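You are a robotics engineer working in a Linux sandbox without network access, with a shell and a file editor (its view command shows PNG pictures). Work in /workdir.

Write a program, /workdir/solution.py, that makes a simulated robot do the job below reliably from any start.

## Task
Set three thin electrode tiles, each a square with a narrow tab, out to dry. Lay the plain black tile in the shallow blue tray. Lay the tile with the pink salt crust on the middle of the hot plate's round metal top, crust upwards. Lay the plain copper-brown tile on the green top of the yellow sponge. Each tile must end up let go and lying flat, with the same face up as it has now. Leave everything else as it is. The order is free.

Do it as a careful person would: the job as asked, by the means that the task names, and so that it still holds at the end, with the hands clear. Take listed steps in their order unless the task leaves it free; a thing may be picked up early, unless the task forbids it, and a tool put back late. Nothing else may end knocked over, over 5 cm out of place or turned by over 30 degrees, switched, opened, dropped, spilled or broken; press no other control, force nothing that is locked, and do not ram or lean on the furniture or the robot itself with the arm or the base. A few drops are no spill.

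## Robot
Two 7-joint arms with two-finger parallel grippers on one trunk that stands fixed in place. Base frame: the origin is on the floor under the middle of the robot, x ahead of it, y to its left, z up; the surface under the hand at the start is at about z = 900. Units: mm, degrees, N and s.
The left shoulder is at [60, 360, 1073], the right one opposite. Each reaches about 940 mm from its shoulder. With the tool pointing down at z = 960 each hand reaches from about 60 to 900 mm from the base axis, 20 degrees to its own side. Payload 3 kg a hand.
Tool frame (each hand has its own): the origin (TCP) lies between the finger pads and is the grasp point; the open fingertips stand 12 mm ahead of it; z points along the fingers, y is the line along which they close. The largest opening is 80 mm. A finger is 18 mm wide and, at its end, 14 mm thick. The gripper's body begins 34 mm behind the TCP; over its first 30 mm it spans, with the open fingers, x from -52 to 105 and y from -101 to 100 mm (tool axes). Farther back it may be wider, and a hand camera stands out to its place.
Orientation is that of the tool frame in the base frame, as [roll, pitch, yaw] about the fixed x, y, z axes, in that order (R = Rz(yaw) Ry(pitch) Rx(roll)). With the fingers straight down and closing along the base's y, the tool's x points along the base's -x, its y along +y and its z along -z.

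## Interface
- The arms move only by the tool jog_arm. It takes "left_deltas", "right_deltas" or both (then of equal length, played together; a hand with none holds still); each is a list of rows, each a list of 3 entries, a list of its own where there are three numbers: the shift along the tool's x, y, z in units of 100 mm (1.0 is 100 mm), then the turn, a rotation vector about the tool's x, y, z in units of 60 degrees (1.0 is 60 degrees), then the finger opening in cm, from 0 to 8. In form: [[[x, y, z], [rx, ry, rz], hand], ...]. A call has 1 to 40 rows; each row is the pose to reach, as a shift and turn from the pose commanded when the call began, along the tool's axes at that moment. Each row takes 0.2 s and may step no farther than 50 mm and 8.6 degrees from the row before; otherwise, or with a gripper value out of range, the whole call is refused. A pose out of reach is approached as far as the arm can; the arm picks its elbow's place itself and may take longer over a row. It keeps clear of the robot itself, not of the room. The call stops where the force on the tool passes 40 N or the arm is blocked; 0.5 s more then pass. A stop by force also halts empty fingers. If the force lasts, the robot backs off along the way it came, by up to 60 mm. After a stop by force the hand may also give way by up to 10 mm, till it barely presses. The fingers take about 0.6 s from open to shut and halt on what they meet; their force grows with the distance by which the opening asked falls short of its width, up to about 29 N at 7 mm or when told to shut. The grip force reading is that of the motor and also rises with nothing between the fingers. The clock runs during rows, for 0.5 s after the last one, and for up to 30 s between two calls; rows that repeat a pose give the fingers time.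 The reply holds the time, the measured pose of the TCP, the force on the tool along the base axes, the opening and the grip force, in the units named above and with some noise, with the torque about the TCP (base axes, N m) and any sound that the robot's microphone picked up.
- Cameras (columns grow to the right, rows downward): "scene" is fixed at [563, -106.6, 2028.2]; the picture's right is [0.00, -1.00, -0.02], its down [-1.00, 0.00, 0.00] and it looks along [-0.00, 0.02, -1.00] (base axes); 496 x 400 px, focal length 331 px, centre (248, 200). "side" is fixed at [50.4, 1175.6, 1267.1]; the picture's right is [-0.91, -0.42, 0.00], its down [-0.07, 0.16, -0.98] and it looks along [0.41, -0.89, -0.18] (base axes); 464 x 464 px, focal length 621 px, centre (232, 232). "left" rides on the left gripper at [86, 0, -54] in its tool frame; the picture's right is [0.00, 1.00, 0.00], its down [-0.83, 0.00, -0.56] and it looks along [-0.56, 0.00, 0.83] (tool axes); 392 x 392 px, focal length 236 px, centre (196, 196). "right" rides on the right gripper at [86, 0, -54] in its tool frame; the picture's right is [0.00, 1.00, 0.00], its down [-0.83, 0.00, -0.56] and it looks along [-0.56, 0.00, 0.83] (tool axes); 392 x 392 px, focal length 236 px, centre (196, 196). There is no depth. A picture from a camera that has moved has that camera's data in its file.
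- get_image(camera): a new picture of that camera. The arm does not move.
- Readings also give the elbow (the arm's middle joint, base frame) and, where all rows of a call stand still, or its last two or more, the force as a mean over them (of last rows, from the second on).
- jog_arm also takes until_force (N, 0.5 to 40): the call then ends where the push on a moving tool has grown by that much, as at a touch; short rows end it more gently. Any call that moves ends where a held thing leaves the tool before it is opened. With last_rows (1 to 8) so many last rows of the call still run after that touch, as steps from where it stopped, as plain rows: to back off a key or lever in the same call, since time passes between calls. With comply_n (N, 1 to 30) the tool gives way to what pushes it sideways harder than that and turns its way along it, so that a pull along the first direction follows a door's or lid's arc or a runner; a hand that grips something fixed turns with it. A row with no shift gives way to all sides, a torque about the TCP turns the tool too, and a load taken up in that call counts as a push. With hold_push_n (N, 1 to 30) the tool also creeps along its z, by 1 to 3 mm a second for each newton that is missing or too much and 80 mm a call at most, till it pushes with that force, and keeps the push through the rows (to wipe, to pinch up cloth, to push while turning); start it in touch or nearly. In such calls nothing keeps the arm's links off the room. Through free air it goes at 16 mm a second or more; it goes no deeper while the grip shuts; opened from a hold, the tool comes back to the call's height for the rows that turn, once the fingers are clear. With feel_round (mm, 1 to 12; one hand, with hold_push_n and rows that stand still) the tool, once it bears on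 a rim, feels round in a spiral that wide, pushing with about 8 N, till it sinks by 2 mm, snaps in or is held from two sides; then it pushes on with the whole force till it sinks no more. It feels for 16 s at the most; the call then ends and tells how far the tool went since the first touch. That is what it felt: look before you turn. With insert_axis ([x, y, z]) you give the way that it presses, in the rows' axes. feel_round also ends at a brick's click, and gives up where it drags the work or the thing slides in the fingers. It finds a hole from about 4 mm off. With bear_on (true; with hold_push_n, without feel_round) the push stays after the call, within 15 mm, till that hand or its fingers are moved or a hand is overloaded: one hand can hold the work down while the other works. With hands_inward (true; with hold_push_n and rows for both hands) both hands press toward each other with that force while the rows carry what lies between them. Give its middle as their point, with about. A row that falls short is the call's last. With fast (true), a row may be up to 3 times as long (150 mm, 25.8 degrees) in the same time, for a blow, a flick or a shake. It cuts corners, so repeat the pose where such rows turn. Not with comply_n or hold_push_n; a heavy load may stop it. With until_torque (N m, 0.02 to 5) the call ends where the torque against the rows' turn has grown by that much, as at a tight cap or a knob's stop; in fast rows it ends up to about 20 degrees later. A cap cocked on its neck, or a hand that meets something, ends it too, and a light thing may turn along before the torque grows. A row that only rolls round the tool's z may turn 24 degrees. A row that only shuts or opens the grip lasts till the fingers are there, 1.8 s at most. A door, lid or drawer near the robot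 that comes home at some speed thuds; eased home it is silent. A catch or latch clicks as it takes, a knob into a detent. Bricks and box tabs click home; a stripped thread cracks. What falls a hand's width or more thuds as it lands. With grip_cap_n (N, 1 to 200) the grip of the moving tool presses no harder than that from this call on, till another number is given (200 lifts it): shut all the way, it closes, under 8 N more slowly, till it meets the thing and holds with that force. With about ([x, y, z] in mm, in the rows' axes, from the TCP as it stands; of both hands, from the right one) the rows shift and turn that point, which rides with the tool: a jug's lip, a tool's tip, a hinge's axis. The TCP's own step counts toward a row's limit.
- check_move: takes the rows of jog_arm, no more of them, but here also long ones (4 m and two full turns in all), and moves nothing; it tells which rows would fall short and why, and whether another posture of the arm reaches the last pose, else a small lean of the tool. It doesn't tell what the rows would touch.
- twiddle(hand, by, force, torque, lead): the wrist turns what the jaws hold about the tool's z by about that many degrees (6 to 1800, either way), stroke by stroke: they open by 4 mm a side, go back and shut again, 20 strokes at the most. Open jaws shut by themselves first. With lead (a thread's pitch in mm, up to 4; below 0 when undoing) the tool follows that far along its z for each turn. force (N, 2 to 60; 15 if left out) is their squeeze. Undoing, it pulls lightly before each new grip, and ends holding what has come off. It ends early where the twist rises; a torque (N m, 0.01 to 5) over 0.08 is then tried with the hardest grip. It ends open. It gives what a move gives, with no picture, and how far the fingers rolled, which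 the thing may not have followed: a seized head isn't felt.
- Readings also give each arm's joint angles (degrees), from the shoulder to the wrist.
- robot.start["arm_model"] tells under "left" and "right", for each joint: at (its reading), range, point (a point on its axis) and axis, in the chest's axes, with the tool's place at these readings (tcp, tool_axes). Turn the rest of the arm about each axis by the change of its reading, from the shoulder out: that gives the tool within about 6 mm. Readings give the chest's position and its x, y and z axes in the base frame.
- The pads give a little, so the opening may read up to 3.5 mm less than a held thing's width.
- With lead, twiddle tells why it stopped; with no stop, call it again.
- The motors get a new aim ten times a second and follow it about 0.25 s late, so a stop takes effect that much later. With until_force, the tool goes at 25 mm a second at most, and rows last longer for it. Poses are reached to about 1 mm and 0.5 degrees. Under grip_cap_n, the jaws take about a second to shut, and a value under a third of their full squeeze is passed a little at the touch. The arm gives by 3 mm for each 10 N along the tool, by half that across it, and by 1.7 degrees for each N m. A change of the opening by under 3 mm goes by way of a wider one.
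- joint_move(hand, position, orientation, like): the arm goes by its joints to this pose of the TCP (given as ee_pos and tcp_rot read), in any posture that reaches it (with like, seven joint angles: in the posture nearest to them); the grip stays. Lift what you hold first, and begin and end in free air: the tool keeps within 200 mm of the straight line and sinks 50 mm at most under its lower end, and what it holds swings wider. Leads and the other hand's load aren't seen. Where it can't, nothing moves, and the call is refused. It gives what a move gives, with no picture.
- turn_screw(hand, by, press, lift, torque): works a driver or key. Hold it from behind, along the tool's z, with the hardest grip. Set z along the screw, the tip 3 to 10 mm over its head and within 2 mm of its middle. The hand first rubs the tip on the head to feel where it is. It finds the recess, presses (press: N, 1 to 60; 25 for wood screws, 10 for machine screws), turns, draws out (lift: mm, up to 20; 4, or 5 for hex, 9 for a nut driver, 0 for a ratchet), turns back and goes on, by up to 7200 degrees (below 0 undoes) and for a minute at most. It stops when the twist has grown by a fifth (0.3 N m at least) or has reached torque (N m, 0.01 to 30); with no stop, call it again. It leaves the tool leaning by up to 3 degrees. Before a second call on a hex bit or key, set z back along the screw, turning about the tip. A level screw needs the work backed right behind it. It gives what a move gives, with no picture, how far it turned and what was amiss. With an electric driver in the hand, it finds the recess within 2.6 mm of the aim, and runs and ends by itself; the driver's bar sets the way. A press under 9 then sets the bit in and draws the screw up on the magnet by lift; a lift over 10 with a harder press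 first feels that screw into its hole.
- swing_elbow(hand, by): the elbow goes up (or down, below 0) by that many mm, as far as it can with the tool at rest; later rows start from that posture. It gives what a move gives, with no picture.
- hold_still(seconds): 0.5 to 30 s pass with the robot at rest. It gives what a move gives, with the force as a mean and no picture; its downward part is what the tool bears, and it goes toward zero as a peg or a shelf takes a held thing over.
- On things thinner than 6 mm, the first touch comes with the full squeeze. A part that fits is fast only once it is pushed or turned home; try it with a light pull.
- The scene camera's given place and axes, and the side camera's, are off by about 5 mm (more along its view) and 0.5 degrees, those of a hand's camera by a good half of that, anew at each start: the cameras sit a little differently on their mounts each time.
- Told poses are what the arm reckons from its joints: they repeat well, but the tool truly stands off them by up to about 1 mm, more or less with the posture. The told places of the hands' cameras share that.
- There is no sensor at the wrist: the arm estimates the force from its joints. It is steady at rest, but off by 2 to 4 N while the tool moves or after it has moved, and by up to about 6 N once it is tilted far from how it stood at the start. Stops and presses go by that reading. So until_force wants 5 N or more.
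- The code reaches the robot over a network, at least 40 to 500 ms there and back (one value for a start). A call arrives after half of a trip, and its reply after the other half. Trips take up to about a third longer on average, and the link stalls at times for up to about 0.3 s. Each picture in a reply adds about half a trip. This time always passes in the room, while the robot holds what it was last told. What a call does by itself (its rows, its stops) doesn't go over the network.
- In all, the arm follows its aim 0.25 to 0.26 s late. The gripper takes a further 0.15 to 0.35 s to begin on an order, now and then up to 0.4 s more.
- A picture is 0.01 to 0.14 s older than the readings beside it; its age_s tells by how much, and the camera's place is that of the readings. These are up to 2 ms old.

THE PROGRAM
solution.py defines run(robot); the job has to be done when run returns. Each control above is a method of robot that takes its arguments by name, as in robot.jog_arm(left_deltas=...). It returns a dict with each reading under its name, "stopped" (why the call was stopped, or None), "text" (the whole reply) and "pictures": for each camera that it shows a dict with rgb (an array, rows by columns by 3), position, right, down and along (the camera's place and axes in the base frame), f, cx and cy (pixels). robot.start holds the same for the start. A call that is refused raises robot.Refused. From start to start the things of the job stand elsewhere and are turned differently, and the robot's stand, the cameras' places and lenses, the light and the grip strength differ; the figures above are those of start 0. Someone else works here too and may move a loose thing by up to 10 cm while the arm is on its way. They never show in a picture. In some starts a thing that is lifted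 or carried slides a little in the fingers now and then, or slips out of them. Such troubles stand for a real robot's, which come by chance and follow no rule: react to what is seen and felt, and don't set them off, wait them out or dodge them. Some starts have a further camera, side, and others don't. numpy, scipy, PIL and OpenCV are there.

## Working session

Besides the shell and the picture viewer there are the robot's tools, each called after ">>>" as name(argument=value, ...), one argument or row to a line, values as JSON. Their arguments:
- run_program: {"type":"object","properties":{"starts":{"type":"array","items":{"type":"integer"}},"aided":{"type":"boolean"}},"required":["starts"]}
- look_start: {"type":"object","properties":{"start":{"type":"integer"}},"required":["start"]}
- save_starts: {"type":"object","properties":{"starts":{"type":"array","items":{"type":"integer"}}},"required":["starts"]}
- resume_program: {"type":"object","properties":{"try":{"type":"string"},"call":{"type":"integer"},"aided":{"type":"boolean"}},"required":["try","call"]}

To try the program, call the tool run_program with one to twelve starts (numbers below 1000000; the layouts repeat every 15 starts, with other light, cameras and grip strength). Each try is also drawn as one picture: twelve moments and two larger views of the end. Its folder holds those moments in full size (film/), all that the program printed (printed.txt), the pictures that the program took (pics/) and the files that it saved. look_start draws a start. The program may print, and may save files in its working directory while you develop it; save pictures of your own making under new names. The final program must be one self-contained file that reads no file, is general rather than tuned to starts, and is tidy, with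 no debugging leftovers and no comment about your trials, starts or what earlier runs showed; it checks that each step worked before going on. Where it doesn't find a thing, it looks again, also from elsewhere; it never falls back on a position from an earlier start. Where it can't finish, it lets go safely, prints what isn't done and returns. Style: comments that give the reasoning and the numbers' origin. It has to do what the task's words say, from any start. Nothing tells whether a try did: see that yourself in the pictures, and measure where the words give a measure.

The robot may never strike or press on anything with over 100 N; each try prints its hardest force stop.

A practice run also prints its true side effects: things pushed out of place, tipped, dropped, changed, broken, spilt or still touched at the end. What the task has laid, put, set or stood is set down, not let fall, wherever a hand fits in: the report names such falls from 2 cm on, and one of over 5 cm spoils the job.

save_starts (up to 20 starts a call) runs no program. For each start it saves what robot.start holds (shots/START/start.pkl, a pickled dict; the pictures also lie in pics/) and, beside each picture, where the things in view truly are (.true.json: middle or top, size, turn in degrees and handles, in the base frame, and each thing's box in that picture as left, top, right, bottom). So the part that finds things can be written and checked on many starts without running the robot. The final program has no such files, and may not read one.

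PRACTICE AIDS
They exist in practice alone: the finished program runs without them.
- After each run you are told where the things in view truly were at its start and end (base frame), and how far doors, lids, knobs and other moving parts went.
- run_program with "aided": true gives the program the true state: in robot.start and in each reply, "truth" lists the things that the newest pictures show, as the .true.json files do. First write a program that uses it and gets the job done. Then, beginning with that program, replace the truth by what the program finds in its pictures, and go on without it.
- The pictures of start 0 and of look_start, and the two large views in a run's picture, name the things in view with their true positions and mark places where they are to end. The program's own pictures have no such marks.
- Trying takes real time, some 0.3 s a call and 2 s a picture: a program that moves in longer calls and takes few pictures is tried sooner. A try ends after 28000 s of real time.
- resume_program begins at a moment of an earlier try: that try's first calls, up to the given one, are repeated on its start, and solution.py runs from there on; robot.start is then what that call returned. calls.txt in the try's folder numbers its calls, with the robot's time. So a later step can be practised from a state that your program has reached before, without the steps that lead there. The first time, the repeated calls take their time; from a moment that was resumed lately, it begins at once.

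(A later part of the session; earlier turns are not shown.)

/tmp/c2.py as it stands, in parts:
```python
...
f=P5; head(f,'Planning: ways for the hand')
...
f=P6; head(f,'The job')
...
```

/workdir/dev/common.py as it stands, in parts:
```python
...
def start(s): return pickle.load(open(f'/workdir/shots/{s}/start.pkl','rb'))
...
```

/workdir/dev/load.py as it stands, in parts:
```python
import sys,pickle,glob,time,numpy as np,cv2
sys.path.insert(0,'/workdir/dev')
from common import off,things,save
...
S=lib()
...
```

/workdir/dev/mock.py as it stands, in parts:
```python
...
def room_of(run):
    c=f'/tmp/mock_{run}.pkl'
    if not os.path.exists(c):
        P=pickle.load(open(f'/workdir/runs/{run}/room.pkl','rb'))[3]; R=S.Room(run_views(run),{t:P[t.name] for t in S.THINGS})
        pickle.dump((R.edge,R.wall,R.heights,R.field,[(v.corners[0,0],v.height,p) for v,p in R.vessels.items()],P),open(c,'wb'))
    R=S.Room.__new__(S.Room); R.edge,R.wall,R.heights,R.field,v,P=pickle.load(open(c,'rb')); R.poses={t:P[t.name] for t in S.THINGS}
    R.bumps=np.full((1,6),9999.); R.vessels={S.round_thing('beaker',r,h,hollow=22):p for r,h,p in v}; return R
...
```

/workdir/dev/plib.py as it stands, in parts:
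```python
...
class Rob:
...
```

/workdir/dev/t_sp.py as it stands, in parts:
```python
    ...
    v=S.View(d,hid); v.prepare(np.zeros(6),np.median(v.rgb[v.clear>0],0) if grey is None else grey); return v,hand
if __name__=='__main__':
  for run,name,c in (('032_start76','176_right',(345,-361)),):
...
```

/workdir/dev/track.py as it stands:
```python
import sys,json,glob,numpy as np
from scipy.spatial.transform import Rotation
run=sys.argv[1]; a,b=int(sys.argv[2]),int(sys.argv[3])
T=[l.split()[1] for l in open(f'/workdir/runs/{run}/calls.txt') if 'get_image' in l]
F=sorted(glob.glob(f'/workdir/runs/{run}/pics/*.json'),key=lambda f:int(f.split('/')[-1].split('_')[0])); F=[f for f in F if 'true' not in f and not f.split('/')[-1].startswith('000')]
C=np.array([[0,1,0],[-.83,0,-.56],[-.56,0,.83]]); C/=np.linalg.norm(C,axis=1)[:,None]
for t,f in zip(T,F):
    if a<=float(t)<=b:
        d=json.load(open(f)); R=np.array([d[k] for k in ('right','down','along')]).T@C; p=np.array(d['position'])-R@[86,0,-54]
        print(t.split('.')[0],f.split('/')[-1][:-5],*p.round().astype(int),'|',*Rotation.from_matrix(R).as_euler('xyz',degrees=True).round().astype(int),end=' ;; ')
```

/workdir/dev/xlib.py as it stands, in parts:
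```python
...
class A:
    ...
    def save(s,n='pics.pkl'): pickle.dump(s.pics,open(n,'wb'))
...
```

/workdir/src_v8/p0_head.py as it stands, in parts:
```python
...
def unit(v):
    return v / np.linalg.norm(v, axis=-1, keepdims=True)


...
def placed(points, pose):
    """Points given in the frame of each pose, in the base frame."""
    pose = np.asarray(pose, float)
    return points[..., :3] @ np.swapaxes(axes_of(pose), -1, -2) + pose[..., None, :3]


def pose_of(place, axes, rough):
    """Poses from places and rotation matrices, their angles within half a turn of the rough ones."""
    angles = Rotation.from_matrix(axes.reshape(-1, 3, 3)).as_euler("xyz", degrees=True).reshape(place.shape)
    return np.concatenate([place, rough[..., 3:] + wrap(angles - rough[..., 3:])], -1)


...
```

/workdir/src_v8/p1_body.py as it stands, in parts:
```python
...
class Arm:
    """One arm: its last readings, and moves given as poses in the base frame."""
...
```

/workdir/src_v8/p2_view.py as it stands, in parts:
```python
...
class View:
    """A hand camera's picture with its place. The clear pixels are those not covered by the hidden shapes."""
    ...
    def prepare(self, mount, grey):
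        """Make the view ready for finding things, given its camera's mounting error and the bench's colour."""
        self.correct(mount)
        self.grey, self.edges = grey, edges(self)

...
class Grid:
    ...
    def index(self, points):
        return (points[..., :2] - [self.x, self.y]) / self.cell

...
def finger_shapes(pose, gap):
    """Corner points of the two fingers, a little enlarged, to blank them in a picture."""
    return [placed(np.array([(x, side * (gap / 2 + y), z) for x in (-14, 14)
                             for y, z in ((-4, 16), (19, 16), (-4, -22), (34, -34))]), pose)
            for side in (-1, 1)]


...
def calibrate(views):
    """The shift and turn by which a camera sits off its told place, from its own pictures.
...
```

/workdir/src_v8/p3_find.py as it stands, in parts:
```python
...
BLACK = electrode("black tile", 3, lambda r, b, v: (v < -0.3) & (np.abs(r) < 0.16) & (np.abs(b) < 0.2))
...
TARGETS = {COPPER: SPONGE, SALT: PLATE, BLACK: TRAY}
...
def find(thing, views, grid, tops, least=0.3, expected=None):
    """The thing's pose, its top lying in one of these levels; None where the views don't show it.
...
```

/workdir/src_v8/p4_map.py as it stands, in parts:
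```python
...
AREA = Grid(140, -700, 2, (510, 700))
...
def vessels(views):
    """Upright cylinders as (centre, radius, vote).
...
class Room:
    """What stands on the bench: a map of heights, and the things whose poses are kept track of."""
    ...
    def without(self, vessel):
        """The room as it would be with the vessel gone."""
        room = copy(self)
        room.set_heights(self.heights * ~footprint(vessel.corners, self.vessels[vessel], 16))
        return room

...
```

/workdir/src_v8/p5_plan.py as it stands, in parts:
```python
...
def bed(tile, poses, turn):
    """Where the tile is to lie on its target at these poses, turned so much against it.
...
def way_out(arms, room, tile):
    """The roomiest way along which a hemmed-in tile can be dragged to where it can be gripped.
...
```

```bash
cd /workdir; head -5 runs/033_start91/calls.txt; wc -l runs/033_start91/calls.txt; ls runs/033_start91/film; cat src/t_debug.py
```

```text
1 3.7 s jog_arm
2 6.0 s jog_arm
3 6.1 s get_image
4 7.5 s jog_arm
5 7.5 s get_image
944 runs/033_start91/calls.txt
00_0s.png
01_42s.png
02_130s.png
03_211s.png
04_309s.png
05_439s.png
06_745s.png
07_1066s.png
08_1317s.png
09_1544s.png
10_1910s.png
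11_2137s.png


import time as _t, pickle as _pk, traceback as _tb
_L = open('log.txt', 'w'); _D = [0]; _S = {'truth': {}, 'n': 0, 't': 0}; _P = []
np.set_printoptions(suppress=True, linewidth=200, precision=1)
_N = {'black tile': 'graphite electrode', 'salt tile': 'salt-crusted titanium electrode', 'copper tile': 'copper electrode', 'blue tray': 'parts tray', 'sponge': 'sponge', 'beaker': 'small beaker'}
def _f(a):
    if isinstance(a, Thing): return a.name.split()[0]
    if isinstance(a, Arm): return a.hand[0]
    if isinstance(a, Grip): return 'grip%d/%d' % (a.width, a.depth)
    if isinstance(a, Way): return 'way(%.0f to %s %s)' % (a.cost, _f(a.track[-1]), _f(a.clearance))
    if isinstance(a, Slide): return 'slide(%s %.0f to %s hold %s)' % (a.arm.hand[0], a.worth, _f(a.track[-1]), _f(a.hold))
    if isinstance(a, np.ndarray): return '[' + ' '.join('%.0f' % v for v in a) + ']' if a.ndim == 1 else 'arr'
    if isinstance(a, float): return '%.2f' % a
    if isinstance(a, tuple): return '(' + ','.join(map(_f, a)) + ')'
    if isinstance(a, (list, Job, Room, Grid)) or callable(a): return ''
    return str(a)
def _log(*a): print('%4.0f' % _S['t'], ' ' * _D[0], *a, file=_L, flush=True)
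def _err(thing, pose):
    t = _S['truth'].get(_N.get(thing.name))
    if not t: return ''
    c = np.array(t['centre'], float); y = t.get('yaw', 0)
    if thing.height < 5: y -= 90; c[:2] -= 18.5 * np.array([np.cos(np.radians(y)), np.sin(np.radians(y))])
    return 'err %.1f %.1f %.1f z%.1f' % (pose[0] - c[0], pose[1] - c[1], wrap(pose[5] - y, 90 if thing is SPONGE else thing.period), c[2])
def _wrap(owner, name, head=True, extra=None):
    f = owner[name] if isinstance(owner, dict) else getattr(owner, name)
    def g(*a, **k):
        text = name + ' ' + ' '.join(filter(None, map(_f, a)))
        if head: _log(text)
        _D[0] += 1
        try: r = f(*a, **k)
        finally: _D[0] -= 1
        if not head or r is not None: _log(*(['='] if head else [text, '=']), _f(r), extra(a, r) if extra else '')
        return r
    if isinstance(owner, dict): owner[name] = g
    else: setattr(owner, name, g)
for _n in 'survey locate slide pick set_aside lay bring_to_edge move_tray look_again let_go put_tray_back fetch nudge take_down release free_up shift_vessel move_vessel_off'.split():
    if hasattr(Job, _n): _wrap(Job, _n)
_wrap(Job, 'go', False, lambda a, r: 'q4 %.0f' % a[1].joints[3])
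_wrap(Job, 'lower', False, lambda a, r: a[1].stop and 'touch')
_wrap(globals(), 'way_out', False); _wrap(globals(), 'plan_drag', False)
_wrap(globals(), 'find_askew', False, lambda a, r: r[1] is not None and '%s tilt %s' % (_err(a[0], r[1]), _S['truth'].get(_N[a[0].name], {}).get('tilt')))
_wrap(Grip, 'best', False); _wrap(globals(), 'plan_slide', False)
_search = search
def search(*a):
    r = _search(*a); _S['score'] = max(_S['score'], r[0]); return r
_refine = refine
def refine(*a):
    r = _refine(*a); _S['share'].append('%.2f' % r[1]); return r
_find = find
def find(thing, views, grid, tops, *a):
    _S['score'] = 0; _S['share'] = []; r = _find(thing, views, grid, tops, *a)
    _log('find', _f(thing), len(views), '#%d' % _S['n'], '%.2f' % _S['score'], '/'.join(_S['share']), *(['NONE'] if r is None else [_f(r), _err(thing, r)]))
    if len(views) < 9: _P.append((_S['n'], thing.name, [(v.rgb, v.matrix, v.clear, v.position, v.lens, v.grey) for v in views], (grid.x, grid.y, grid.cell, grid.shape, list(tops), a), r, _S['truth'].get(_N.get(thing.name))))
    return r
class _Robot:
    def __init__(s, r): s.r = r; s.start = r.start; s.Refused = r.Refused
    def __getattr__(s, n):
        def g(**k):
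            r = getattr(s.r, n)(**k); _S['t'] = r.get('time_s', _S['t']); _S['n'] += n == 'get_image'
            tr = r.get('truth')
            if tr: _S['truth'].update({t['name']: t for t in (tr['things'] if isinstance(tr, dict) else tr)})
            if n == 'check_move' and 'fall short' in r['text']: _log('CHECK', r['text'][:160])
            if n == 'joint_move': _log('JOINT', k['hand'], np.round(k['like']), r[k['hand'] + '_joint angles'])
            if r.get('stopped') and 'as much as' not in r['stopped']: _log('STOP', r['stopped'][:90])
            return r
        return g
_Room = Room.__init__
def _room(self, views, poses):
    _Room(self, views, poses); _log('room', self.edge, self.wall, [_f(p) + '%.0f' % v.corners[0, 0] for v, p in self.vessels.items() if p[0] > self.edge + 400]); _pk.dump((self.edge, self.wall, self.heights.astype('f2'), {t.name: p for t, p in poses.items()}), open('room.pkl', 'wb'))
    _pk.dump([(v.rgb, v.lens, v.told, v.position, v.axes, v.matrix, np.packbits(v.clear), v.grey) for v in views], open('views.pkl', 'wb'))
Room.__init__ = _room
_pic = Job.picture
def _picture(self, arm):
    v = _pic(self, arm)
    if self.load: _log('inhand', _err(self.load.tile, held_at(arm.pose, self.load.hold)), 'exp z%.1f' % (held_at(arm.pose, self.load.hold)[2] - self.load.tile.height / 2), 'tilt', _S['truth'].get(_N[self.load.tile.name], {}).get('tilt'), 'gap', arm.gap)
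    return v
Job.picture = _picture
_run = run
def run(robot):
    try: _run(_Robot(robot))
    except Exception: _log(_tb.format_exc()); print(_tb.format_exc()[-300:])
    _pk.dump(_P, open('looks.pkl', 'wb')); _log('END')
```

View /workdir/runs/033_start91/film.png

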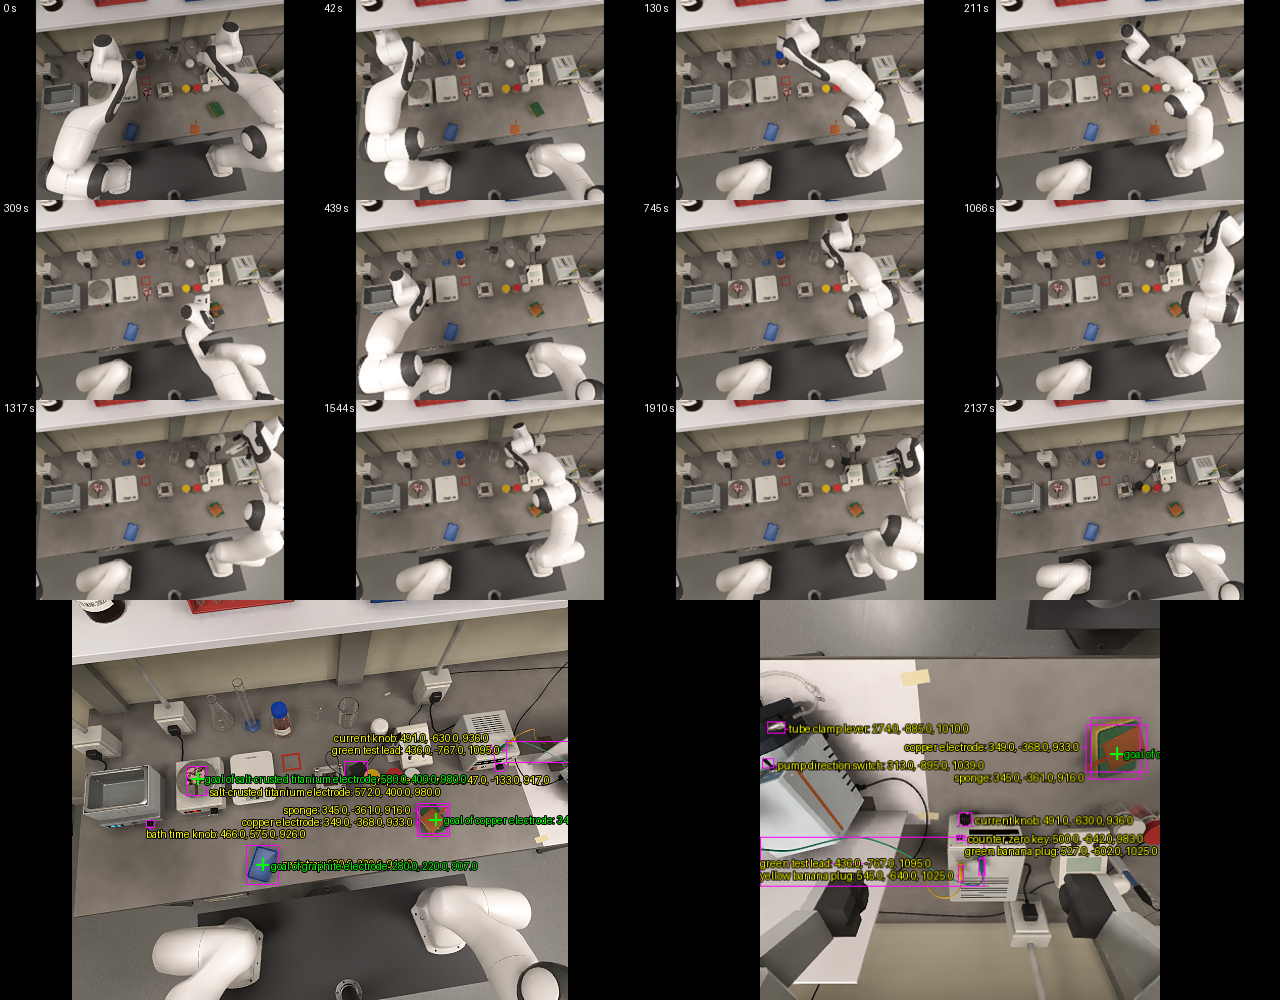

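```bash
cd /workdir; python dev/track.py 033_start91 380 1000 | tr ';' '\n' | grep -v '^$' | awk '{print}' | head -120 | tr '\n' ';'
```

```text
383 222_left 277 45 913 | -180 0 -178 ; 386 224_left 231 36 914 | 180 0 -178 ; 387 226_left 229 37 940 | 180 0 -178 ; 397 230_left 240 37 943 | -180 0 152 ; 404 234_left 235 36 914 | 180 0 152 ; 406 236_left 232 37 913 | -180 0 152 ; 407 238_left 230 38 939 | -180 0 152 ; 412 242_left 175 41 937 | 180 0 176 ; 433 253_left 588 401 1007 | -180 0 -180 ; 444 263_left 599 390 1087 | 174 0 -176 ; 449 266_left 616 450 1076 | -160 25 109 ; 455 269_left 628 377 1079 | -163 20 10 ; 503 277_right 873 -224 957 | -169 10 179 ; 511 284_right 858 -240 953 | -168 10 180 ; 543 288_right 865 -232 967 | -157 7 -172 ; 551 294_right 864 -262 963 | -156 7 -172 ; 588 298_right 828 -268 970 | 152 -16 -26 ; 592 301_right 813 -229 1004 | -162 -5 -26 ; 595 304_right 796 -110 1065 | 155 -35 -15 ; 604 308_right 695 -67 1103 | -159 24 166 ; 625 319_right 812 -282 967 | 152 -15 -26 ; 627 322_right 814 -236 1009 | -170 0 -25 ; 633 325_right 745 -225 1062 | -160 9 -128 ; 638 328_right 671 -100 1093 | -157 25 174 ; 671 332_right 778 -260 962 | -161 -2 145 ; 674 335_right 823 -192 1007 | -167 11 152 ; 676 338_right 807 -254 1005 | 160 5 161 ; 682 341_right 819 -250 1010 | -180 18 -100 ; 696 349_right 749 -335 960 | -161 -2 145 ; 699 352_right 795 -290 1009 | -178 3 152 ; 703 355_right 700 -450 1101 | 157 21 -156 ; 719 362_right 787 -283 1014 | 178 -4 -31 ; 747 366_right 770 -353 971 | 152 -12 -22 ; 751 369_right 769 -261 1002 | 180 -20 -51 ; 756 372_right 672 -422 1112 | -173 24 -123 ; 761 375_right 647 -150 1135 | -172 24 148 ; 781 385_right 740 -368 967 | 151 -12 -22 ; 783 388_right 767 -306 1011 | 179 3 -30 ; 791 392_right 648 -448 1081 | 157 25 -162 ; 796 395_right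 577 -215 1136 | 175 25 147 ; 803 398_right 746 -304 943 | -180 -9 164 ; 829 412_right 664 -232 998 | -160 -19 -142 ; 833 416_right 648 -391 1042 | -156 20 -55 ; 839 419_right 715 -252 1021 | 168 23 6 ; 844 422_right 698 -221 1047 | 166 16 26 ; 848 425_right 706 -267 1060 | 165 1 -35 ; 851 428_right 685 -345 1055 | -179 15 -63 ; 855 431_right 621 -228 1056 | -178 -33 -62 ; 859 434_right 543 -414 1092 | -156 20 -97 ; 863 437_right 555 -214 1059 | -162 24 173 ; 899 441_right 635 -313 972 | 149 -12 -121 ; 902 444_right 712 -296 1000 | 165 -18 -120 ; 906 447_right 478 -347 1109 | -157 21 -138 ; 911 450_right 626 -216 1038 | -156 22 153 ; 928 459_right 684 -328 971 | 149 -12 -121 ; 963 463_right 710 -365 964 | -159 -2 148 ; 972 470_right 739 -365 961 | -159 -2 148 ; ;
```

```bash
cd /workdir; cat dev/plib.py; cat src/p2_view.py | head -130; python dev/track.py 033_start91 0 260 | tr ';' '\n' | grep -v '^ *$' | awk '{printf "%s:%s ", $1,$2}'
```

```text
from load import *
import world
from common import start
class Rob:
    def __init__(s,st): s.start=st
def setup(s,like=None):
    T=things(s); poses={th:true_pose(T,th,s) for th in (S.BLACK,S.SALT,S.COPPER,S.TRAY,S.SPONGE,S.PLATE)}
    R=S.Room.__new__(S.Room); R.poses=poses; R.bumps=np.full((1,6),9999.); R.edge,R.wall,R.heights,R.field,v=pickle.load(open(f'/tmp/room{s}.pkl','rb')); R.vessels={S.round_thing('beaker',r,h,hollow=22):p for r,h,p in v}
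    return R,{h:S.Arm(Rob(start(s)),h) for h in S.HANDS}
def true_clear(arm,s,poses,opening):
    poses=np.atleast_2d(poses); B=S.hand_balls(opening); D,N=world.sdf(S.placed(B,poses),s,('table',),True); D=(D-B[:,3:4]).min((0,1))
    q,m=arm.chain.reach(poses); c,r=arm.chain.link_balls(q); D=np.minimum(D,(world.sdf(c,s,('table',),True)[0]-r[:,None]).min((0,1)))
    return '%.0f %s'%(D.min(),N[D.argmin()])
def true_room(s):
    T=things(s); poses={th:true_pose(T,th,s) for th in (S.BLACK,S.SALT,S.COPPER,S.TRAY,S.SPONGE,S.PLATE)}
    R=S.Room.__new__(S.Room); R.poses=poses; R.bumps=np.full((1,6),9999.); o=off(s); R.edge,R.wall=354+o[0],1110+o[0]
    P=S.AREA.places()-o[:2]; H=np.zeros(S.AREA.shape)
    for x,y,r,h in world.CYL.values(): m=np.hypot(P[...,0]-x,P[...,1]-y)<r; H[m]=np.maximum(H[m],h)
    for n,(x0,x1,y0,y1,h) in world.BOX.items():
        m=(P[...,0]>=x0)&(P[...,0]<=x1)&(P[...,1]>=y0)&(P[...,1]<=y1); H[m]=np.maximum(H[m],h)
    R.heights=H; return fieldify(R),{h:S.Arm(Rob(start(s)),h) for h in S.HANDS}
def fieldify(R):
    free=S.ndimage.maximum_filter(R.heights,2)[::2,::2,None]<np.maximum(np.arange(0,420,4)-1,7); R.field=4*S.signed_distance(free); return R
def run_room(run):
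    s=int(run.split('start')[1]); e,w,H,P=pickle.load(open(f'/workdir/runs/{run}/room.pkl','rb'))
    R=S.Room.__new__(S.Room); R.edge,R.wall=e,w; R.poses={t:P[t.name] for t in S.THINGS if t.name in P}; R.bumps=np.full((1,6),9999.); R.set_heights(np.float64(H))
    return R,{h:S.Arm(Rob(start(s%15)),h) for h in S.HANDS}
np.set_printoptions(suppress=True,linewidth=220,precision=0)
def run_views(run):
    V=[]
    for rgb,lens,told,pos,axes,m,c,grey in pickle.load(open(f'/workdir/runs/{run}/views.pkl','rb')):
        v=S.View.__new__(S.View); v.rgb,v.lens,v.told,v.position,v.axes,v.matrix,v.grey=rgb,lens,told,pos,axes,m,grey
        v.clear=np.unpackbits(c)[:rgb.shape[0]*rgb.shape[1]].reshape(rgb.shape[:2]); v.edges=S.edges(v); V.append(v)
    return V


# ---- Pictures ------------------------------------------------------------------------------------------------------

class View:
    """A hand camera's picture with its place. The clear pixels are those not covered by the hidden shapes."""

    def __init__(self, picture, hidden=()):
        self.rgb = picture["rgb"]
        # The given centre counts from the picture's corner, OpenCV from the middle of the first pixel.
        self.lens = np.array([[picture["f"], 0, picture["cx"] - 0.5],
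                              [0, picture["f"], picture["cy"] - 0.5], [0, 0, 1]])
        axes = np.array([picture[k] for k in ("right", "down", "along")], float)
        self.told = np.array(picture["position"], float), Rotation.from_matrix(axes).as_matrix()
        self.correct(np.zeros(6))
        self.grey = self.edges = None
        self.clear = np.zeros(self.rgb.shape[:2], np.uint8)
        self.clear[2:-2, 2:-2] = 1
        for points in hidden:
            cv2.fillConvexPoly(self.clear, cv2.convexHull(self.project(points).round().astype(np.int32)), 0)

    def prepare(self, mount, grey):
        """Make the view ready for finding things, given its camera's mounting error and the bench's colour."""
        self.correct(mount)
        self.grey, self.edges = grey, edges(self)

    def correct(self, mount):
        """Shift and turn the camera off its told place, along and about its own axes."""
        position, axes = self.told
        self.position = position + mount[:3] @ axes
        self.axes = Rotation.from_rotvec(mount[3:], degrees=True).as_matrix() @ axes
        self.matrix = self.lens @ np.c_[self.axes, -self.axes @ self.position]

    def project(self, points):
        matrix = self.matrix.astype(points.dtype)
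        q = points @ matrix[:, :3].T + matrix[:, 3]
        return q[..., :2] / np.maximum(q[..., 2:], 1)

    def rays(self, pixels):
        return unit(np.c_[pixels, np.ones(len(pixels))] @ np.linalg.inv(self.matrix[:, :3]).T)

    def onto(self, image, grid, z):
        """An image of this view laid onto a grid (rows along x) in the level plane at z."""
        plane = [[0, grid.cell, grid.x], [grid.cell, 0, grid.y], [0, 0, z], [0, 0, 1]]
        return cv2.warpPerspective(image, self.matrix @ plane, grid.shape[::-1],
                                   flags=cv2.INTER_LINEAR | cv2.WARP_INVERSE_MAP)


@dataclass
class Grid:
    """Square cells in a level plane; x and y are the place of the first."""
    x: float
    y: float
    cell: float
    shape: tuple

    def index(self, points):
        return (points[..., :2] - [self.x, self.y]) / self.cell

    def places(self):
        return np.moveaxis(np.indices(self.shape), 0, -1) * self.cell + [self.x, self.y]


def sample(image, pixels):
    """Bilinear look-up at any array of pixels; zero outside the image."""
    listed = pixels.reshape(-1, 2).astype(np.float32)
    # remap takes no side longer than 32767, so the list is folded into rows.
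    padded = np.r_[listed, np.zeros((-len(listed) % 4096, 2), np.float32)].reshape(-1, 4096, 2)
    values = cv2.remap(image, padded, None, cv2.INTER_LINEAR)
    return values.reshape(-1, *image.shape[2:])[:len(listed)].reshape(pixels.shape[:-1] + image.shape[2:])


def finger_shapes(pose, gap):
    """Corner points of the two fingers, a little enlarged, to blank them in a picture."""
    return [placed(np.array([(x, side * (gap / 2 + y), z) for x in (-14, 14)
                             for y, z in ((-4, 16), (19, 16), (-4, -22), (34, -34))]), pose)
            for side in (-1, 1)]


def meeting_points(a, b, u, v):
    """Where the rays through the pixels u of view a meet those through the pixels v of view b."""
    points = cv2.triangulatePoints(a.matrix, b.matrix, u.T, v.T)
    return (points[:3] / points[3]).T


def matched_marks(views):
    """For each pair of views, the pixels at which both show the same marks."""
    # The contrast threshold is a third of the usual one: scratches in the bench are faint.
    sift = cv2.SIFT_create(900, contrastThreshold=0.012)
    marks = [sift.detectAndCompute(cv2.cvtColor(v.rgb, cv2.COLOR_RGB2GRAY), v.clear) for v in views]
    # OpenCV's SIFT gives its points a quarter pixel too far right and down.
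    marks = [(v, np.array([k.pt for k in keys]) - 0.25, looks)
             for v, (keys, looks) in zip(views, marks) if len(keys) > 1]
    for (a, u, a_looks), (b, v, b_looks) in combinations(marks, 2):
        matches = [(m.queryIdx, m.trainIdx) for m, rival in cv2.BFMatcher().knnMatch(a_looks, b_looks, 2)
                   if m.distance < 0.75 * rival.distance]
        if len(matches) >= 6:
            u, v = u[np.array(matches)[:, 0]], v[np.array(matches)[:, 1]]
            points = meeting_points(a, b, u, v)
            # True matches lie on or a little over the bench, and a mounting error parts them by under 8 pixels.
            good = (np.abs(points[:, 2] - BENCH - 40) < 65) & (np.linalg.norm(a.project(points) - u, axis=1) < 8)
            if good.sum() >= 6:
                yield a, b, u[good], v[good]


def calibrate(views):
    """The shift and turn by which a camera sits off its told place, from its own pictures.

    That error would put things up to 5 mm off, and the tray leaves the tile only 4 mm a side. It is the same in
    every picture, so it is fitted such that the rays to each mark meet, and the marks on the bench lie in the bench.
    """
    pairs = list(matched_marks(views))

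    def heights():
        # Many of the lowest marks are on the tiles, so on average a little over the bench.
        return np.concatenate([[], *(meeting_points(*pair)[:, 2] for pair in pairs)]) - BENCH - 1.3

    def misses(mount, low):
        for view in views:
            view.correct(mount)
        gaps = [unit(np.cross(a.rays(u), b.rays(v))) @ (a.position - b.position) for a, b, u, v in pairs]
        # The last term is what the robot's description says to expect: about 3 mm and 0.3 degrees.
        return np.concatenate([*gaps, 0.6 * heights()[low], mount / [3, 3, 3, 0.3, 0.3, 0.3]])

    rough = least_squares(misses, np.zeros(6), args=(slice(0),), loss="cauchy", f_scale=2)
    return least_squares(misses, rough.x, args=(np.abs(heights()) < 5,), loss="cauchy", f_scale=0.7).x
6:004_left 7:006_left 8:008_left 10:010_left 13:013_left 17:015_left 21:018_left 26:020_left 28:023_left 30:025_left 31:027_left 33:029_left 35:032_left 36:034_left 38:036_left 39:038_left 42:041_left 44:043_left 45:045_left 47:047_left 59:052_right 60:054_right 61:057_right 63:059_right 66:062_right 70:064_right 74:067_right 79:069_right 81:072_right 83:074_right 85:076_right 86:078_right 88:081_right 89:083_right 91:085_right 93:087_right 95:090_right 97:092_right 98:094_right 99:096_right 133:100_right 136:103_right 138:107_right 141:110_right 143:113_right 144:116_right 149:120_right 156:123_right 175:133_right 181:136_right 231:146_left 239:152_left 242:154_left 244:156_left 247:158_left 249:160_left 
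```

View /workdir/runs/033_start91/film/08_1317s.png

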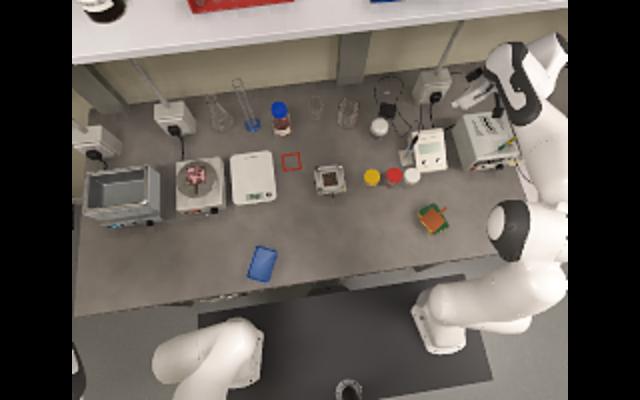

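```bash
cd /workdir; cat > dev/clean.py <<'E'
"""Room from a clean run's pictures."""
from plib import *
import json,glob,os
from PIL import Image
C=S.unit(np.array([[0,1,0],[-.83,0,-.56],[-.56,0,.83]]))
def files(run):
    F=sorted(glob.glob(f'/workdir/runs/{run}/pics/*.json'),key=lambda f:int(f.split('/')[-1].split('_')[0]))
    return [f for f in F if 'true' not in f and not f.split('/')[-1].startswith('000')]
def raw(f,gap=80):
    d=json.load(open(f)); d['rgb']=np.array(Image.open(f[:-4]+'png').convert('RGB'))
    R=np.array([d[k] for k in ('right','down','along')]).T@C
    hand=S.pose_of(np.array(d['position'])-R@S.CAMERA,R,np.array([0,0,0,180,0,0.]))
    v=S.View(d,S.finger_shapes(hand,gap)); v.hand=hand; v.side='left' if 'left' in f.split('/')[-1] else 'right'; return v
def survey(run,extra=10):
    F=files(run); V=[raw(f) for f in F[:40+extra]]; cal={}
    for own in (V[:20],V[20:40]):
        cal[own[0].side]=S.calibrate(own),np.median(np.concatenate([v.rgb[v.clear>0][::50] for v in own]),0)
    for v in V: v.prepare(*cal[v.side])
    return V,cal
def clean_room(run,fresh=False):
    c=f'/tmp/mock_{run}.pkl'
    if fresh or not os.path.exists(c):
        V,cal=survey(run); P={t:S.find(t,V[:40],S.AREA,[S.BENCH+t.height]) for t in S.THINGS}
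        R=S.Room(V,P); pickle.dump(cal,open(f'/tmp/cal_{run}.pkl','wb'))
        pickle.dump((R.edge,R.wall,R.heights,R.field,[(v.corners[0,0],v.height,p) for v,p in R.vessels.items()],{t.name:p for t,p in P.items()}),open(c,'wb'))
    import mock; return mock.room_of(run)
def draw(R,tracks=(),name='/tmp/m.png',box=(560,1000,-480,200),k=3):
    import cv2
    H=R.heights; im=np.zeros(H.shape+(3,),np.uint8)+235
    im[H>0]=(0,200,255); im[H>=3]=(0,130,255); m=H>=7; im[m]=cv2.applyColorMap(np.uint8(np.clip(H,0,200)*1.27),cv2.COLORMAP_WINTER)[m]; im[H>400]=60
    x0,x1,y0,y1=box; a,b=S.AREA.index(np.array([x0,y0])).astype(int),S.AREA.index(np.array([x1,y1])).astype(int)
    im=cv2.resize(im[a[0]:b[0],a[1]:b[1]],None,fx=k,fy=k,interpolation=0)
    px=lambda p:((S.AREA.index(p)-a)*k)[...,::-1].round().astype(np.int32)
    for t,p in R.poses.items(): cv2.polylines(im,[px(S.placed(np.pad(np.array(t.corners,float),((0,0),(0,1))),p))],True,(0,0,0),1)
    for tr,col in tracks:
        cv2.polylines(im,[px(tr)],False,col,2); cv2.polylines(im,[px(S.placed(np.pad(np.array(S.BLACK.corners,float),((0,0),(0,1))),tr[-1]))],True,col,1)
    cv2.imwrite(name,im[::-1,::-1])
if __name__=='__main__':
    run=sys.argv[1]; R=clean_room(run); n=int(run.split('start')[1]); arms=[S.Arm(Rob(start(n%15)),h) for h in S.HANDS]
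    print(R.edge,R.wall,R.poses[S.BLACK],[(v.corners[0,0],p) for v,p in R.vessels.items()])
    for t in (S.COPPER,S.SALT): R.poses[t]=S.bed(t,R.poses[S.TARGETS[t]],0)
    T=[]
    for i in range(3):
        w=S.way_out(arms,R,S.BLACK); print(round(w.cost),w.track[-1],w.clearance); T.append((w.track,(0,0,255)))
    for v in R.vessels:
        if np.linalg.norm((R.vessels[v]-R.poses[S.BLACK])[:2])<190:
            w=S.way_out(arms,R.without(v),S.BLACK); print('without',round(w.cost),w.track[-1],w.clearance); T.append((w.track,(200,0,200)))
    draw(R,T,f'/tmp/m_{n}.png',(520,1040,-480,200))
E
cd dev; (python clean.py 033_start91 > /tmp/c91.txt 2>&1 &) ; (python clean.py 032_start76 > /tmp/c76.txt 2>&1 &); sleep 200; cat /tmp/c91.txt /tmp/c76.txt; nproc
```

```text
206 962 [ 856. -160.  903.    0.    0.   74.] [(np.float64(26.5), array([ 505., -176.,  981.,    0.,    0.,    0.])), (np.float64(27.0), array([807., -32., 982.,   0.,   0.,   0.])), (np.float64(26.5), array([ 491., -310.,  995.,    0.,    0.,    0.]))]
3499 [ 766. -340.  903.    0.    0.   74.] [ 9. 11. 12. 15. 21. 22. 18. 19. 24. 25. 22. 25. 25.]
4354 [ 751. -385.  903.    0.    0.   74.] [14. 10. 14. 13. 16. 15. 16. 17. 19. 17. 20. 25. 24. 19. 17. 15.]
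3238 [ 766. -310.  903.    0.    0.   74.] [13. 13. 15. 15. 20. 20. 20. 17. 21. 21. 25.]
without 1019 [706. -40. 903.   0.   0.  74.] [14. 15. 11. 15. 15. 18. 21. 25. 25. 25. 25. 25. 25. 25. 25. 25. 25.]
206 960 [ 855. -160.  903.    0.    0.   74.] [(np.float64(26.5), array([ 505., -175.,  981.,    0.,    0.,    0.])), (np.float64(27.5), array([808., -33., 978.,   0.,   0.,   0.])), (np.float64(27.0), array([ 491., -310.,  995.,    0.,    0.,    0.]))]
3286 [ 765. -310.  903.    0.    0.   74.] [11. 15. 13. 17. 21. 23. 20. 20. 21. 18. 22.]
3228 [ 765. -310.  903.    0.    0.   74.] [15. 16. 14. 15. 19. 17. 17. 19. 20. 21. 20.]
3397 [ 765. -310.  903.    0.    0.   74.] [13. 15. 15. 15. 22. 20. 14. 17. 18. 19. 19.]
without 1320 [705. -40. 903.   0.   0.  74.] [10.  9. 13. 12. 16. 23. 25. 25. 25. 25. 25. 25. 25. 25. 25. 25.]
2
```

View /tmp/m_91.png

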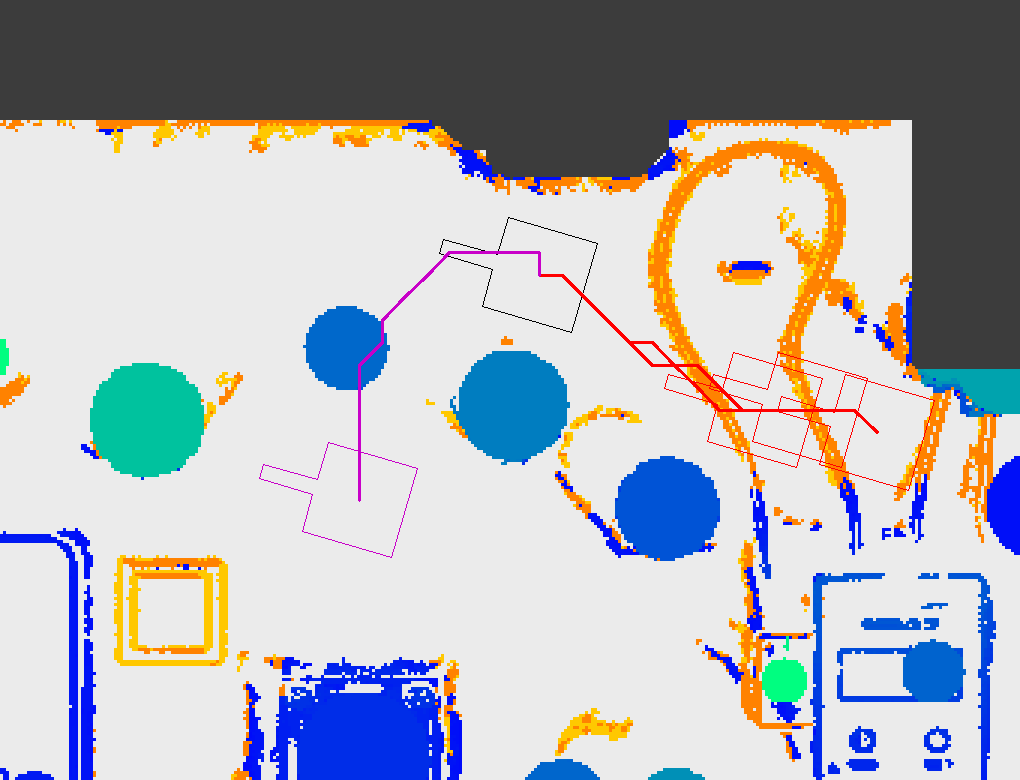

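```bash
cd /workdir; python - <<'E'
from PIL import Image
import glob
n=['133_right','136_right','277_right','298_right','332_right','398_right']
im=Image.new('RGB',(392*3,392*2))
for i,k in enumerate(n): im.paste(Image.open(f'runs/033_start91/pics/{k}.png'),(392*(i%3),392*(i//3)))
im.save('/tmp/a.png')
E
python dev/track.py 032_start76 440 800 | tr ';' '\n' | grep -v '^ *$' | tr '\n' ';'
```

```text
444 242_left 245 35 914 | 180 0 -26 ; 447 244_left 231 35 913 | -180 0 -26 ; 449 246_left 229 36 940 | -180 0 -26 ; 461 252_left 175 40 936 | -180 0 176 ; 484 264_left 586 404 1006 | -180 0 -180 ; 495 273_left 552 406 1080 | -179 25 178 ; 501 276_left 619 365 1076 | 165 24 -90 ; 512 281_left 624 431 1082 | 178 25 37 ; 560 289_right 865 -226 964 | -159 8 -174 ; 569 296_right 865 -242 958 | -159 8 -174 ; 574 300_right 832 -180 1009 | 174 14 164 ; 578 303_right 815 -237 1039 | 170 20 -144 ; 583 306_right 826 -215 1012 | -156 5 -49 ; 616 310_right 820 -242 953 | 174 -16 -32 ; 625 316_right 790 -317 946 | 173 -15 -31 ; 628 319_right 806 -252 1008 | -174 -6 -29 ; 637 323_right 636 -136 1111 | -157 24 -180 ; 641 326_right 809 -229 1008 | -175 16 149 ; 681 331_right 826 -302 973 | 147 -8 -18 ; 684 334_right 806 -215 1002 | 173 -17 -43 ; 690 337_right 805 -270 1022 | -178 12 -126 ; 694 340_right 684 -191 1093 | -174 24 168 ; 712 349_right 766 -363 967 | 147 -8 -18 ; 716 352_right 765 -290 1010 | 170 2 -9 ; 723 355_right 652 -438 1113 | -167 21 -111 ; 728 358_right 688 -248 1028 | -156 22 -176 ; 741 362_right 782 -315 944 | 180 -9 -14 ; 751 371_right 765 -287 1014 | 169 1 -4 ; 758 374_right 665 -429 1080 | -161 23 -100 ; 762 377_right 652 -207 1092 | -160 19 171 ; 769 380_right 745 -305 944 | 180 -10 166 ;
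```

View /tmp/a.png

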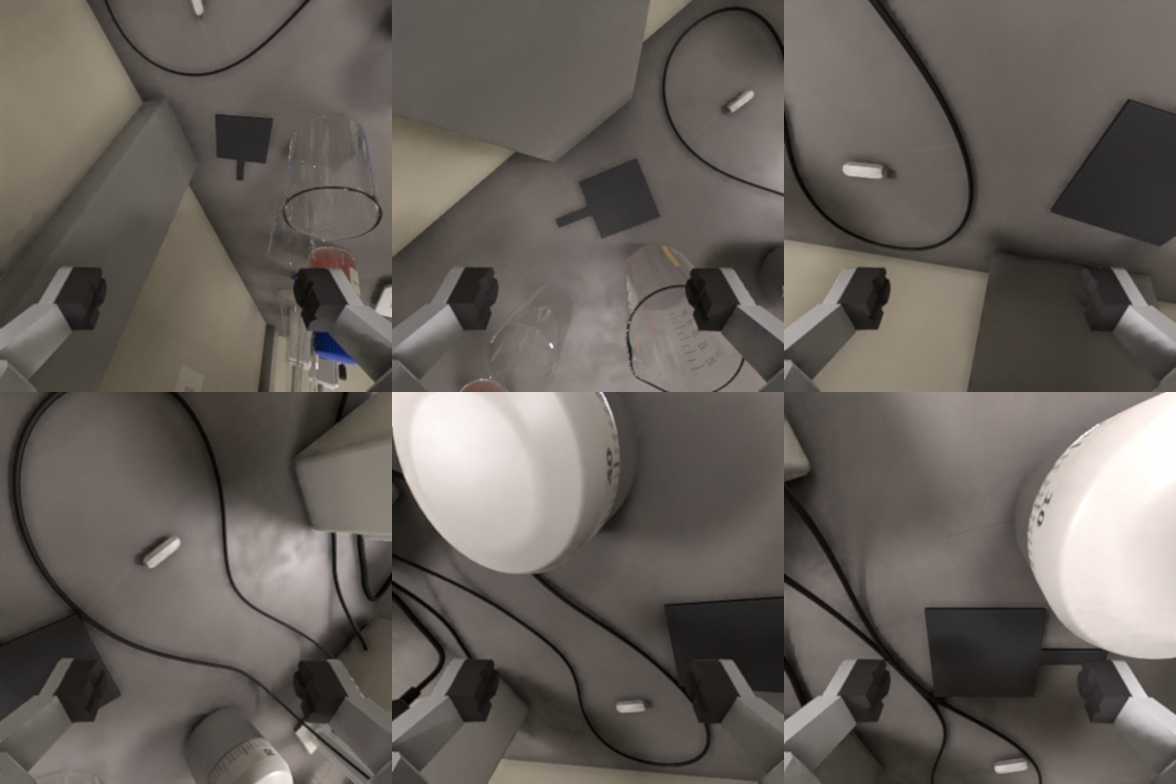

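```bash
cd /workdir; ls /tmp/mock_*.pkl /tmp/room*.pkl | tr '\n' ' '; echo; ls runs/*/room.pkl | tr '\n' ' ' | sed 's#runs/##g; s#/room.pkl##g'; echo; grep -n "outline" src/p0_head.py src/p3_find.py | head; sed -n 1,145p src/p0_head.py | grep -n -A22 "class Thing"
```

```text
/tmp/mock_020_start40.pkl /tmp/mock_023_start39.pkl /tmp/mock_023_start41.pkl /tmp/mock_024_start12.pkl /tmp/mock_024_start3.pkl /tmp/mock_024_start8.pkl /tmp/mock_026_start13.pkl /tmp/mock_026_start2.pkl /tmp/mock_026_start4.pkl /tmp/mock_026_start7.pkl /tmp/mock_027_start60.pkl /tmp/mock_027_start61.pkl /tmp/mock_027_start65.pkl /tmp/mock_027_start66.pkl /tmp/mock_027_start74.pkl /tmp/mock_029_start13.pkl /tmp/mock_032_start76.pkl /tmp/mock_033_start91.pkl /tmp/room0.pkl /tmp/room1.pkl /tmp/room11.pkl /tmp/room14.pkl /tmp/room6.pkl /tmp/room7.pkl 
014_start17 014_start20 014_start23 015_start18 015_start22 015_start24 015_start30 018_start1 018_start14 018_start18 018_start6 020_start31 020_start34 020_start36 020_start40 020_start42 020_start44 021_start32 021_start35 021_start37 021_start38 021_start39 021_start41 021_start45 021_start51 022_start32 022_start35 022_start37 022_start38 022_start45 023_start33 023_start39 023_start41 023_start43 023_start46 023_start59 024_start12 024_start3 024_start8 025_start13 025_start2 025_start7 026_start13 026_start2 026_start4 026_start7 027_start60 027_start61 027_start65 027_start66 027_start74 029_start13 029_start3 029_start6 030_start13 030_start3 030_start7 030_start9 031_start10 031_start12 031_start13 031_start2 031_start7 
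src/p0_head.py:89:    """Whether a tile is tilted by more than the 2 to 3 degrees that a fit to its outline can be off."""
src/p3_find.py:24:    outline: np.ndarray    # points and outward normals along the plain parts of its top's edge
src/p3_find.py:46:# it is the outline that tells a thing from others of its colour. Bare copper also mirrors the lamps, and then is
src/p3_find.py:102:    # A shadow, or the sponge's yellow foot, has the same outline as the top, so only edges near the hue count.
src/p3_find.py:109:    """The best match of the thing's outline and colour in a level plane: its score and pose.
src/p3_find.py:121:    # No outline reaches farther than 72 mm from its origin.
src/p3_find.py:133:        points, normals = (thing.outline[:, ::2] + 1j * thing.outline[:, 1::2]).T * np.exp(1j * np.radians(yaw))
src/p3_find.py:147:    """Edges within reach of the outline: its points and normals there, their rays, and how many points show."""
src/p3_find.py:148:    points, normals = thing.outline[:, :2], thing.outline[:, 2:]
src/p3_find.py:170:    """Fit the free entries of the pose to the edges; gives it and the share of the outline met within 1 mm."""
```

```bash
cd /workdir; sed -n 1,100p src/p3_find.py; cat > /tmp/low.py <<'E'
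import sys; sys.path.insert(0,'/workdir/dev')
from plib import *
import cv2
runs=['027_start60','027_start61','031_start2','030_start3','026_start4','027_start65','027_start66','031_start7','024_start8','030_start9','031_start10','023_start41','031_start12','031_start13','027_start74']
T=[]
for run in runs:
    e,w,H,P=pickle.load(open(f'/workdir/runs/{run}/room.pkl','rb')); H=np.float32(H)
    im=np.zeros(H.shape+(3,),np.uint8)+235
    im[H>0]=(0,220,255); im[H>=3]=(0,130,255); im[H>=7]=(200,120,60); im[H>400]=60
    lab,n=S.ndimage.label((H>=3)&(H<7),np.ones((3,3)))
    for i,s in enumerate(S.ndimage.find_objects(lab)):
        if (lab[s]==i+1).sum()>=100: im[s][lab[s]==i+1]=(0,0,200)
    for t in S.THINGS:
        if t.name in P: cv2.polylines(im,[S.AREA.index(S.placed(np.pad(np.array(t.corners,float),((0,0),(0,1))),P[t.name]))[:,::-1].round().astype(np.int32)],True,(0,120,0),1)
    a=int((e-140)/2); T.append(np.pad(im[a:],((0,200),(0,0),(0,0)))[:400,100:600][::-1,::-1])
cv2.imwrite('/tmp/low1.png',np.vstack([np.hstack(T[i:i+3]) for i in (0,3,6)])); cv2.imwrite('/tmp/low2.png',np.vstack([np.hstack(T[i:i+3]) for i in (9,12)]))
E
python /tmp/low.py
```

```text
# ---- Finding the things --------------------------------------------------------------------------------------------

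def polygon(corners, margin):
    """Points and outward normals every 4 mm along a counter-clockwise polygon, a margin off its corners."""
    corners, samples = np.array(corners, float), []
    for a, b in zip(corners, np.roll(corners, -1, 0)):
        length, along = np.linalg.norm(b - a), unit(b - a)
        for s in np.linspace(margin, length - margin, round(length / 4)):
            samples.append((*(a + s * along), along[1], -along[0]))
    return np.array(samples)


def oblong(length, width):
    return [(x * length / 2, y * width / 2) for x, y in ((1, -1), (1, 1), (-1, 1), (-1, -1))]


@dataclass(eq=False)
class Thing:
    """A thing that is known by its shape and colour."""
    name: str
    corners: list          # of its top
    outline: np.ndarray    # points and outward normals along the plain parts of its top's edge
    height: float
    colour: callable       # a test of r, b and v, as colours() defines them
    period: int = 360      # the turn after which it looks the same
    hollow: float = 0      # how far the fingers go below its top
    taper: float = 0       # how much narrower it is at the foot
    flank: float = 999     # how far down its sides its colour goes
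    hue: tuple = None      # the mix of R, G and B in which it stands out from all round it, if there is one


def electrode(name, thickness, colour):
    """A tile: a 62 mm square with a tab 10 mm wide and 37 mm long."""
    corners = [(31, -31), (31, -5), (68, -5), (68, 5), (31, 5), (31, 31), (-31, 31), (-31, -31)]
    return Thing(name, corners, polygon(corners, 3), thickness, colour)


def round_thing(name, radius, height, colour=None, **more):
    return Thing(name, radius * RING, np.c_[radius * RING, RING], height, colour, 1, **more)


RING = np.array([(np.cos(a), np.sin(a)) for a in np.radians(np.arange(0, 360, 6))])
# The sizes are measured on the things. The colour bounds are wide ones round what each shows under different lights;
# it is the outline that tells a thing from others of its colour. Bare copper also mirrors the lamps, and then is
# bright and warm or burnt out. Tray and sponge are traced by hue alone, which their shadows don't have; the sponge's
# green layer is 6 mm thick.
BLACK = electrode("black tile", 3, lambda r, b, v: (v < -0.3) & (np.abs(r) < 0.16) & (np.abs(b) < 0.2))
SALT = electrode("salt tile", 1, lambda r, b, v: (r > 0.1) & (r < 0.5) & (b > -0.09) & (b < 0.2))
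COPPER = electrode("copper tile", 1, lambda r, b, v: ((r > 0.25) & (b < -0.2) & (b > -0.9))
                   | ((v > 0.15) & (r - b > 0.2)) | (v > 9))
TRAY = Thing("blue tray", oblong(110, 75), polygon(oblong(109.4, 74.4), 11), 21,
             lambda r, b, v: (r < -0.1) & (b > 0.18), 180, hollow=17, taper=2, hue=(-1, 0, 1))
SPONGE = Thing("sponge", oblong(94, 63), polygon(oblong(94, 63), 8), 32,
               lambda r, b, v: (r < -0.25) & (b < -0.12), 180, flank=6, hue=(-1, 1, 0))
PLATE = round_thing("hot plate", 65, 80, lambda r, b, v: (np.abs(r) < 0.15) & (np.abs(b) < 0.2), flank=0)
TARGETS = {COPPER: SPONGE, SALT: PLATE, BLACK: TRAY}
TILES = tuple(TARGETS)


def colours(view, thing):
    """Where the view shows the thing's colour.

    r and b are the logarithms of red and of blue over green, and v that of the brightness, or 10 where the picture
    is burnt out. All are taken against the bench's grey, which takes out the light and the camera's colour cast.
    """
    smooth = cv2.GaussianBlur(view.rgb.astype(np.float32), (0, 0), 1.5)
    red, green, blue = np.moveaxis(np.log((smooth + 4) / (view.grey + 4)), -1, 0)
    value = np.where(smooth[..., :2].min(-1) > 240, 10, (red + green + blue) / 3)
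    return thing.colour(red - green, blue - green, value)


def edges(view):
    """Per pixel: which way an edge there would run if it were level (two layers), and how upright it is.

    Directions are kept as doubled angles, so that dark on light and light on dark agree, and are scaled by the local
    contrast, so that a faint edge counts like a strong one. Layers of different views can then simply be added.
    """
    # Views from nearer than the survey's 250 mm are blurred to about the same size of detail.
    zoom = np.clip(250 / (view.position[2] - BENCH), 1, 3.5)
    # The root evens out the grain, which grows with the brightness.
    image = cv2.GaussianBlur(np.sqrt(view.rgb.astype(np.float32) + 8), (0, 0), 0.7 * zoom)
    image = image @ np.float32([[1, 1, 1], [1, -1, 0], [0.5, 0.5, -1]]).T
    slope = cv2.Sobel(image, -1, 1, 0) + 1j * cv2.Sobel(image, -1, 0, 1)
    doubled = ndimage.gaussian_filter((slope ** 2).sum(-1), 0.8 * zoom)
    power = ndimage.gaussian_filter((np.abs(slope) ** 2).sum(-1), 0.8 * zoom)
    doubled /= power + 2 * np.median(power)
    rows, columns = np.indices(power.shape)
    across = np.exp(0.5j * np.angle(doubled))
    lines = np.stack([across.real, across.imag, -across.real * columns - across.imag * rows], -1)
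    normal = lines @ view.matrix[:, :2] @ [1, 1j]
    level = np.abs(doubled) * np.exp(2j * np.angle(normal))
    x, y, w = view.matrix[:, 2]
    upright = -(doubled * np.exp(-2j * np.angle(x - columns * w + 1j * (y - rows * w)))).real
    return np.float32(np.stack([level.real, level.imag, upright], -1) * view.clear[..., None])


def evidence(view, thing):
    """Per pixel: the level edges (two layers), whether it has the thing's colour, and whether it is clear."""
```

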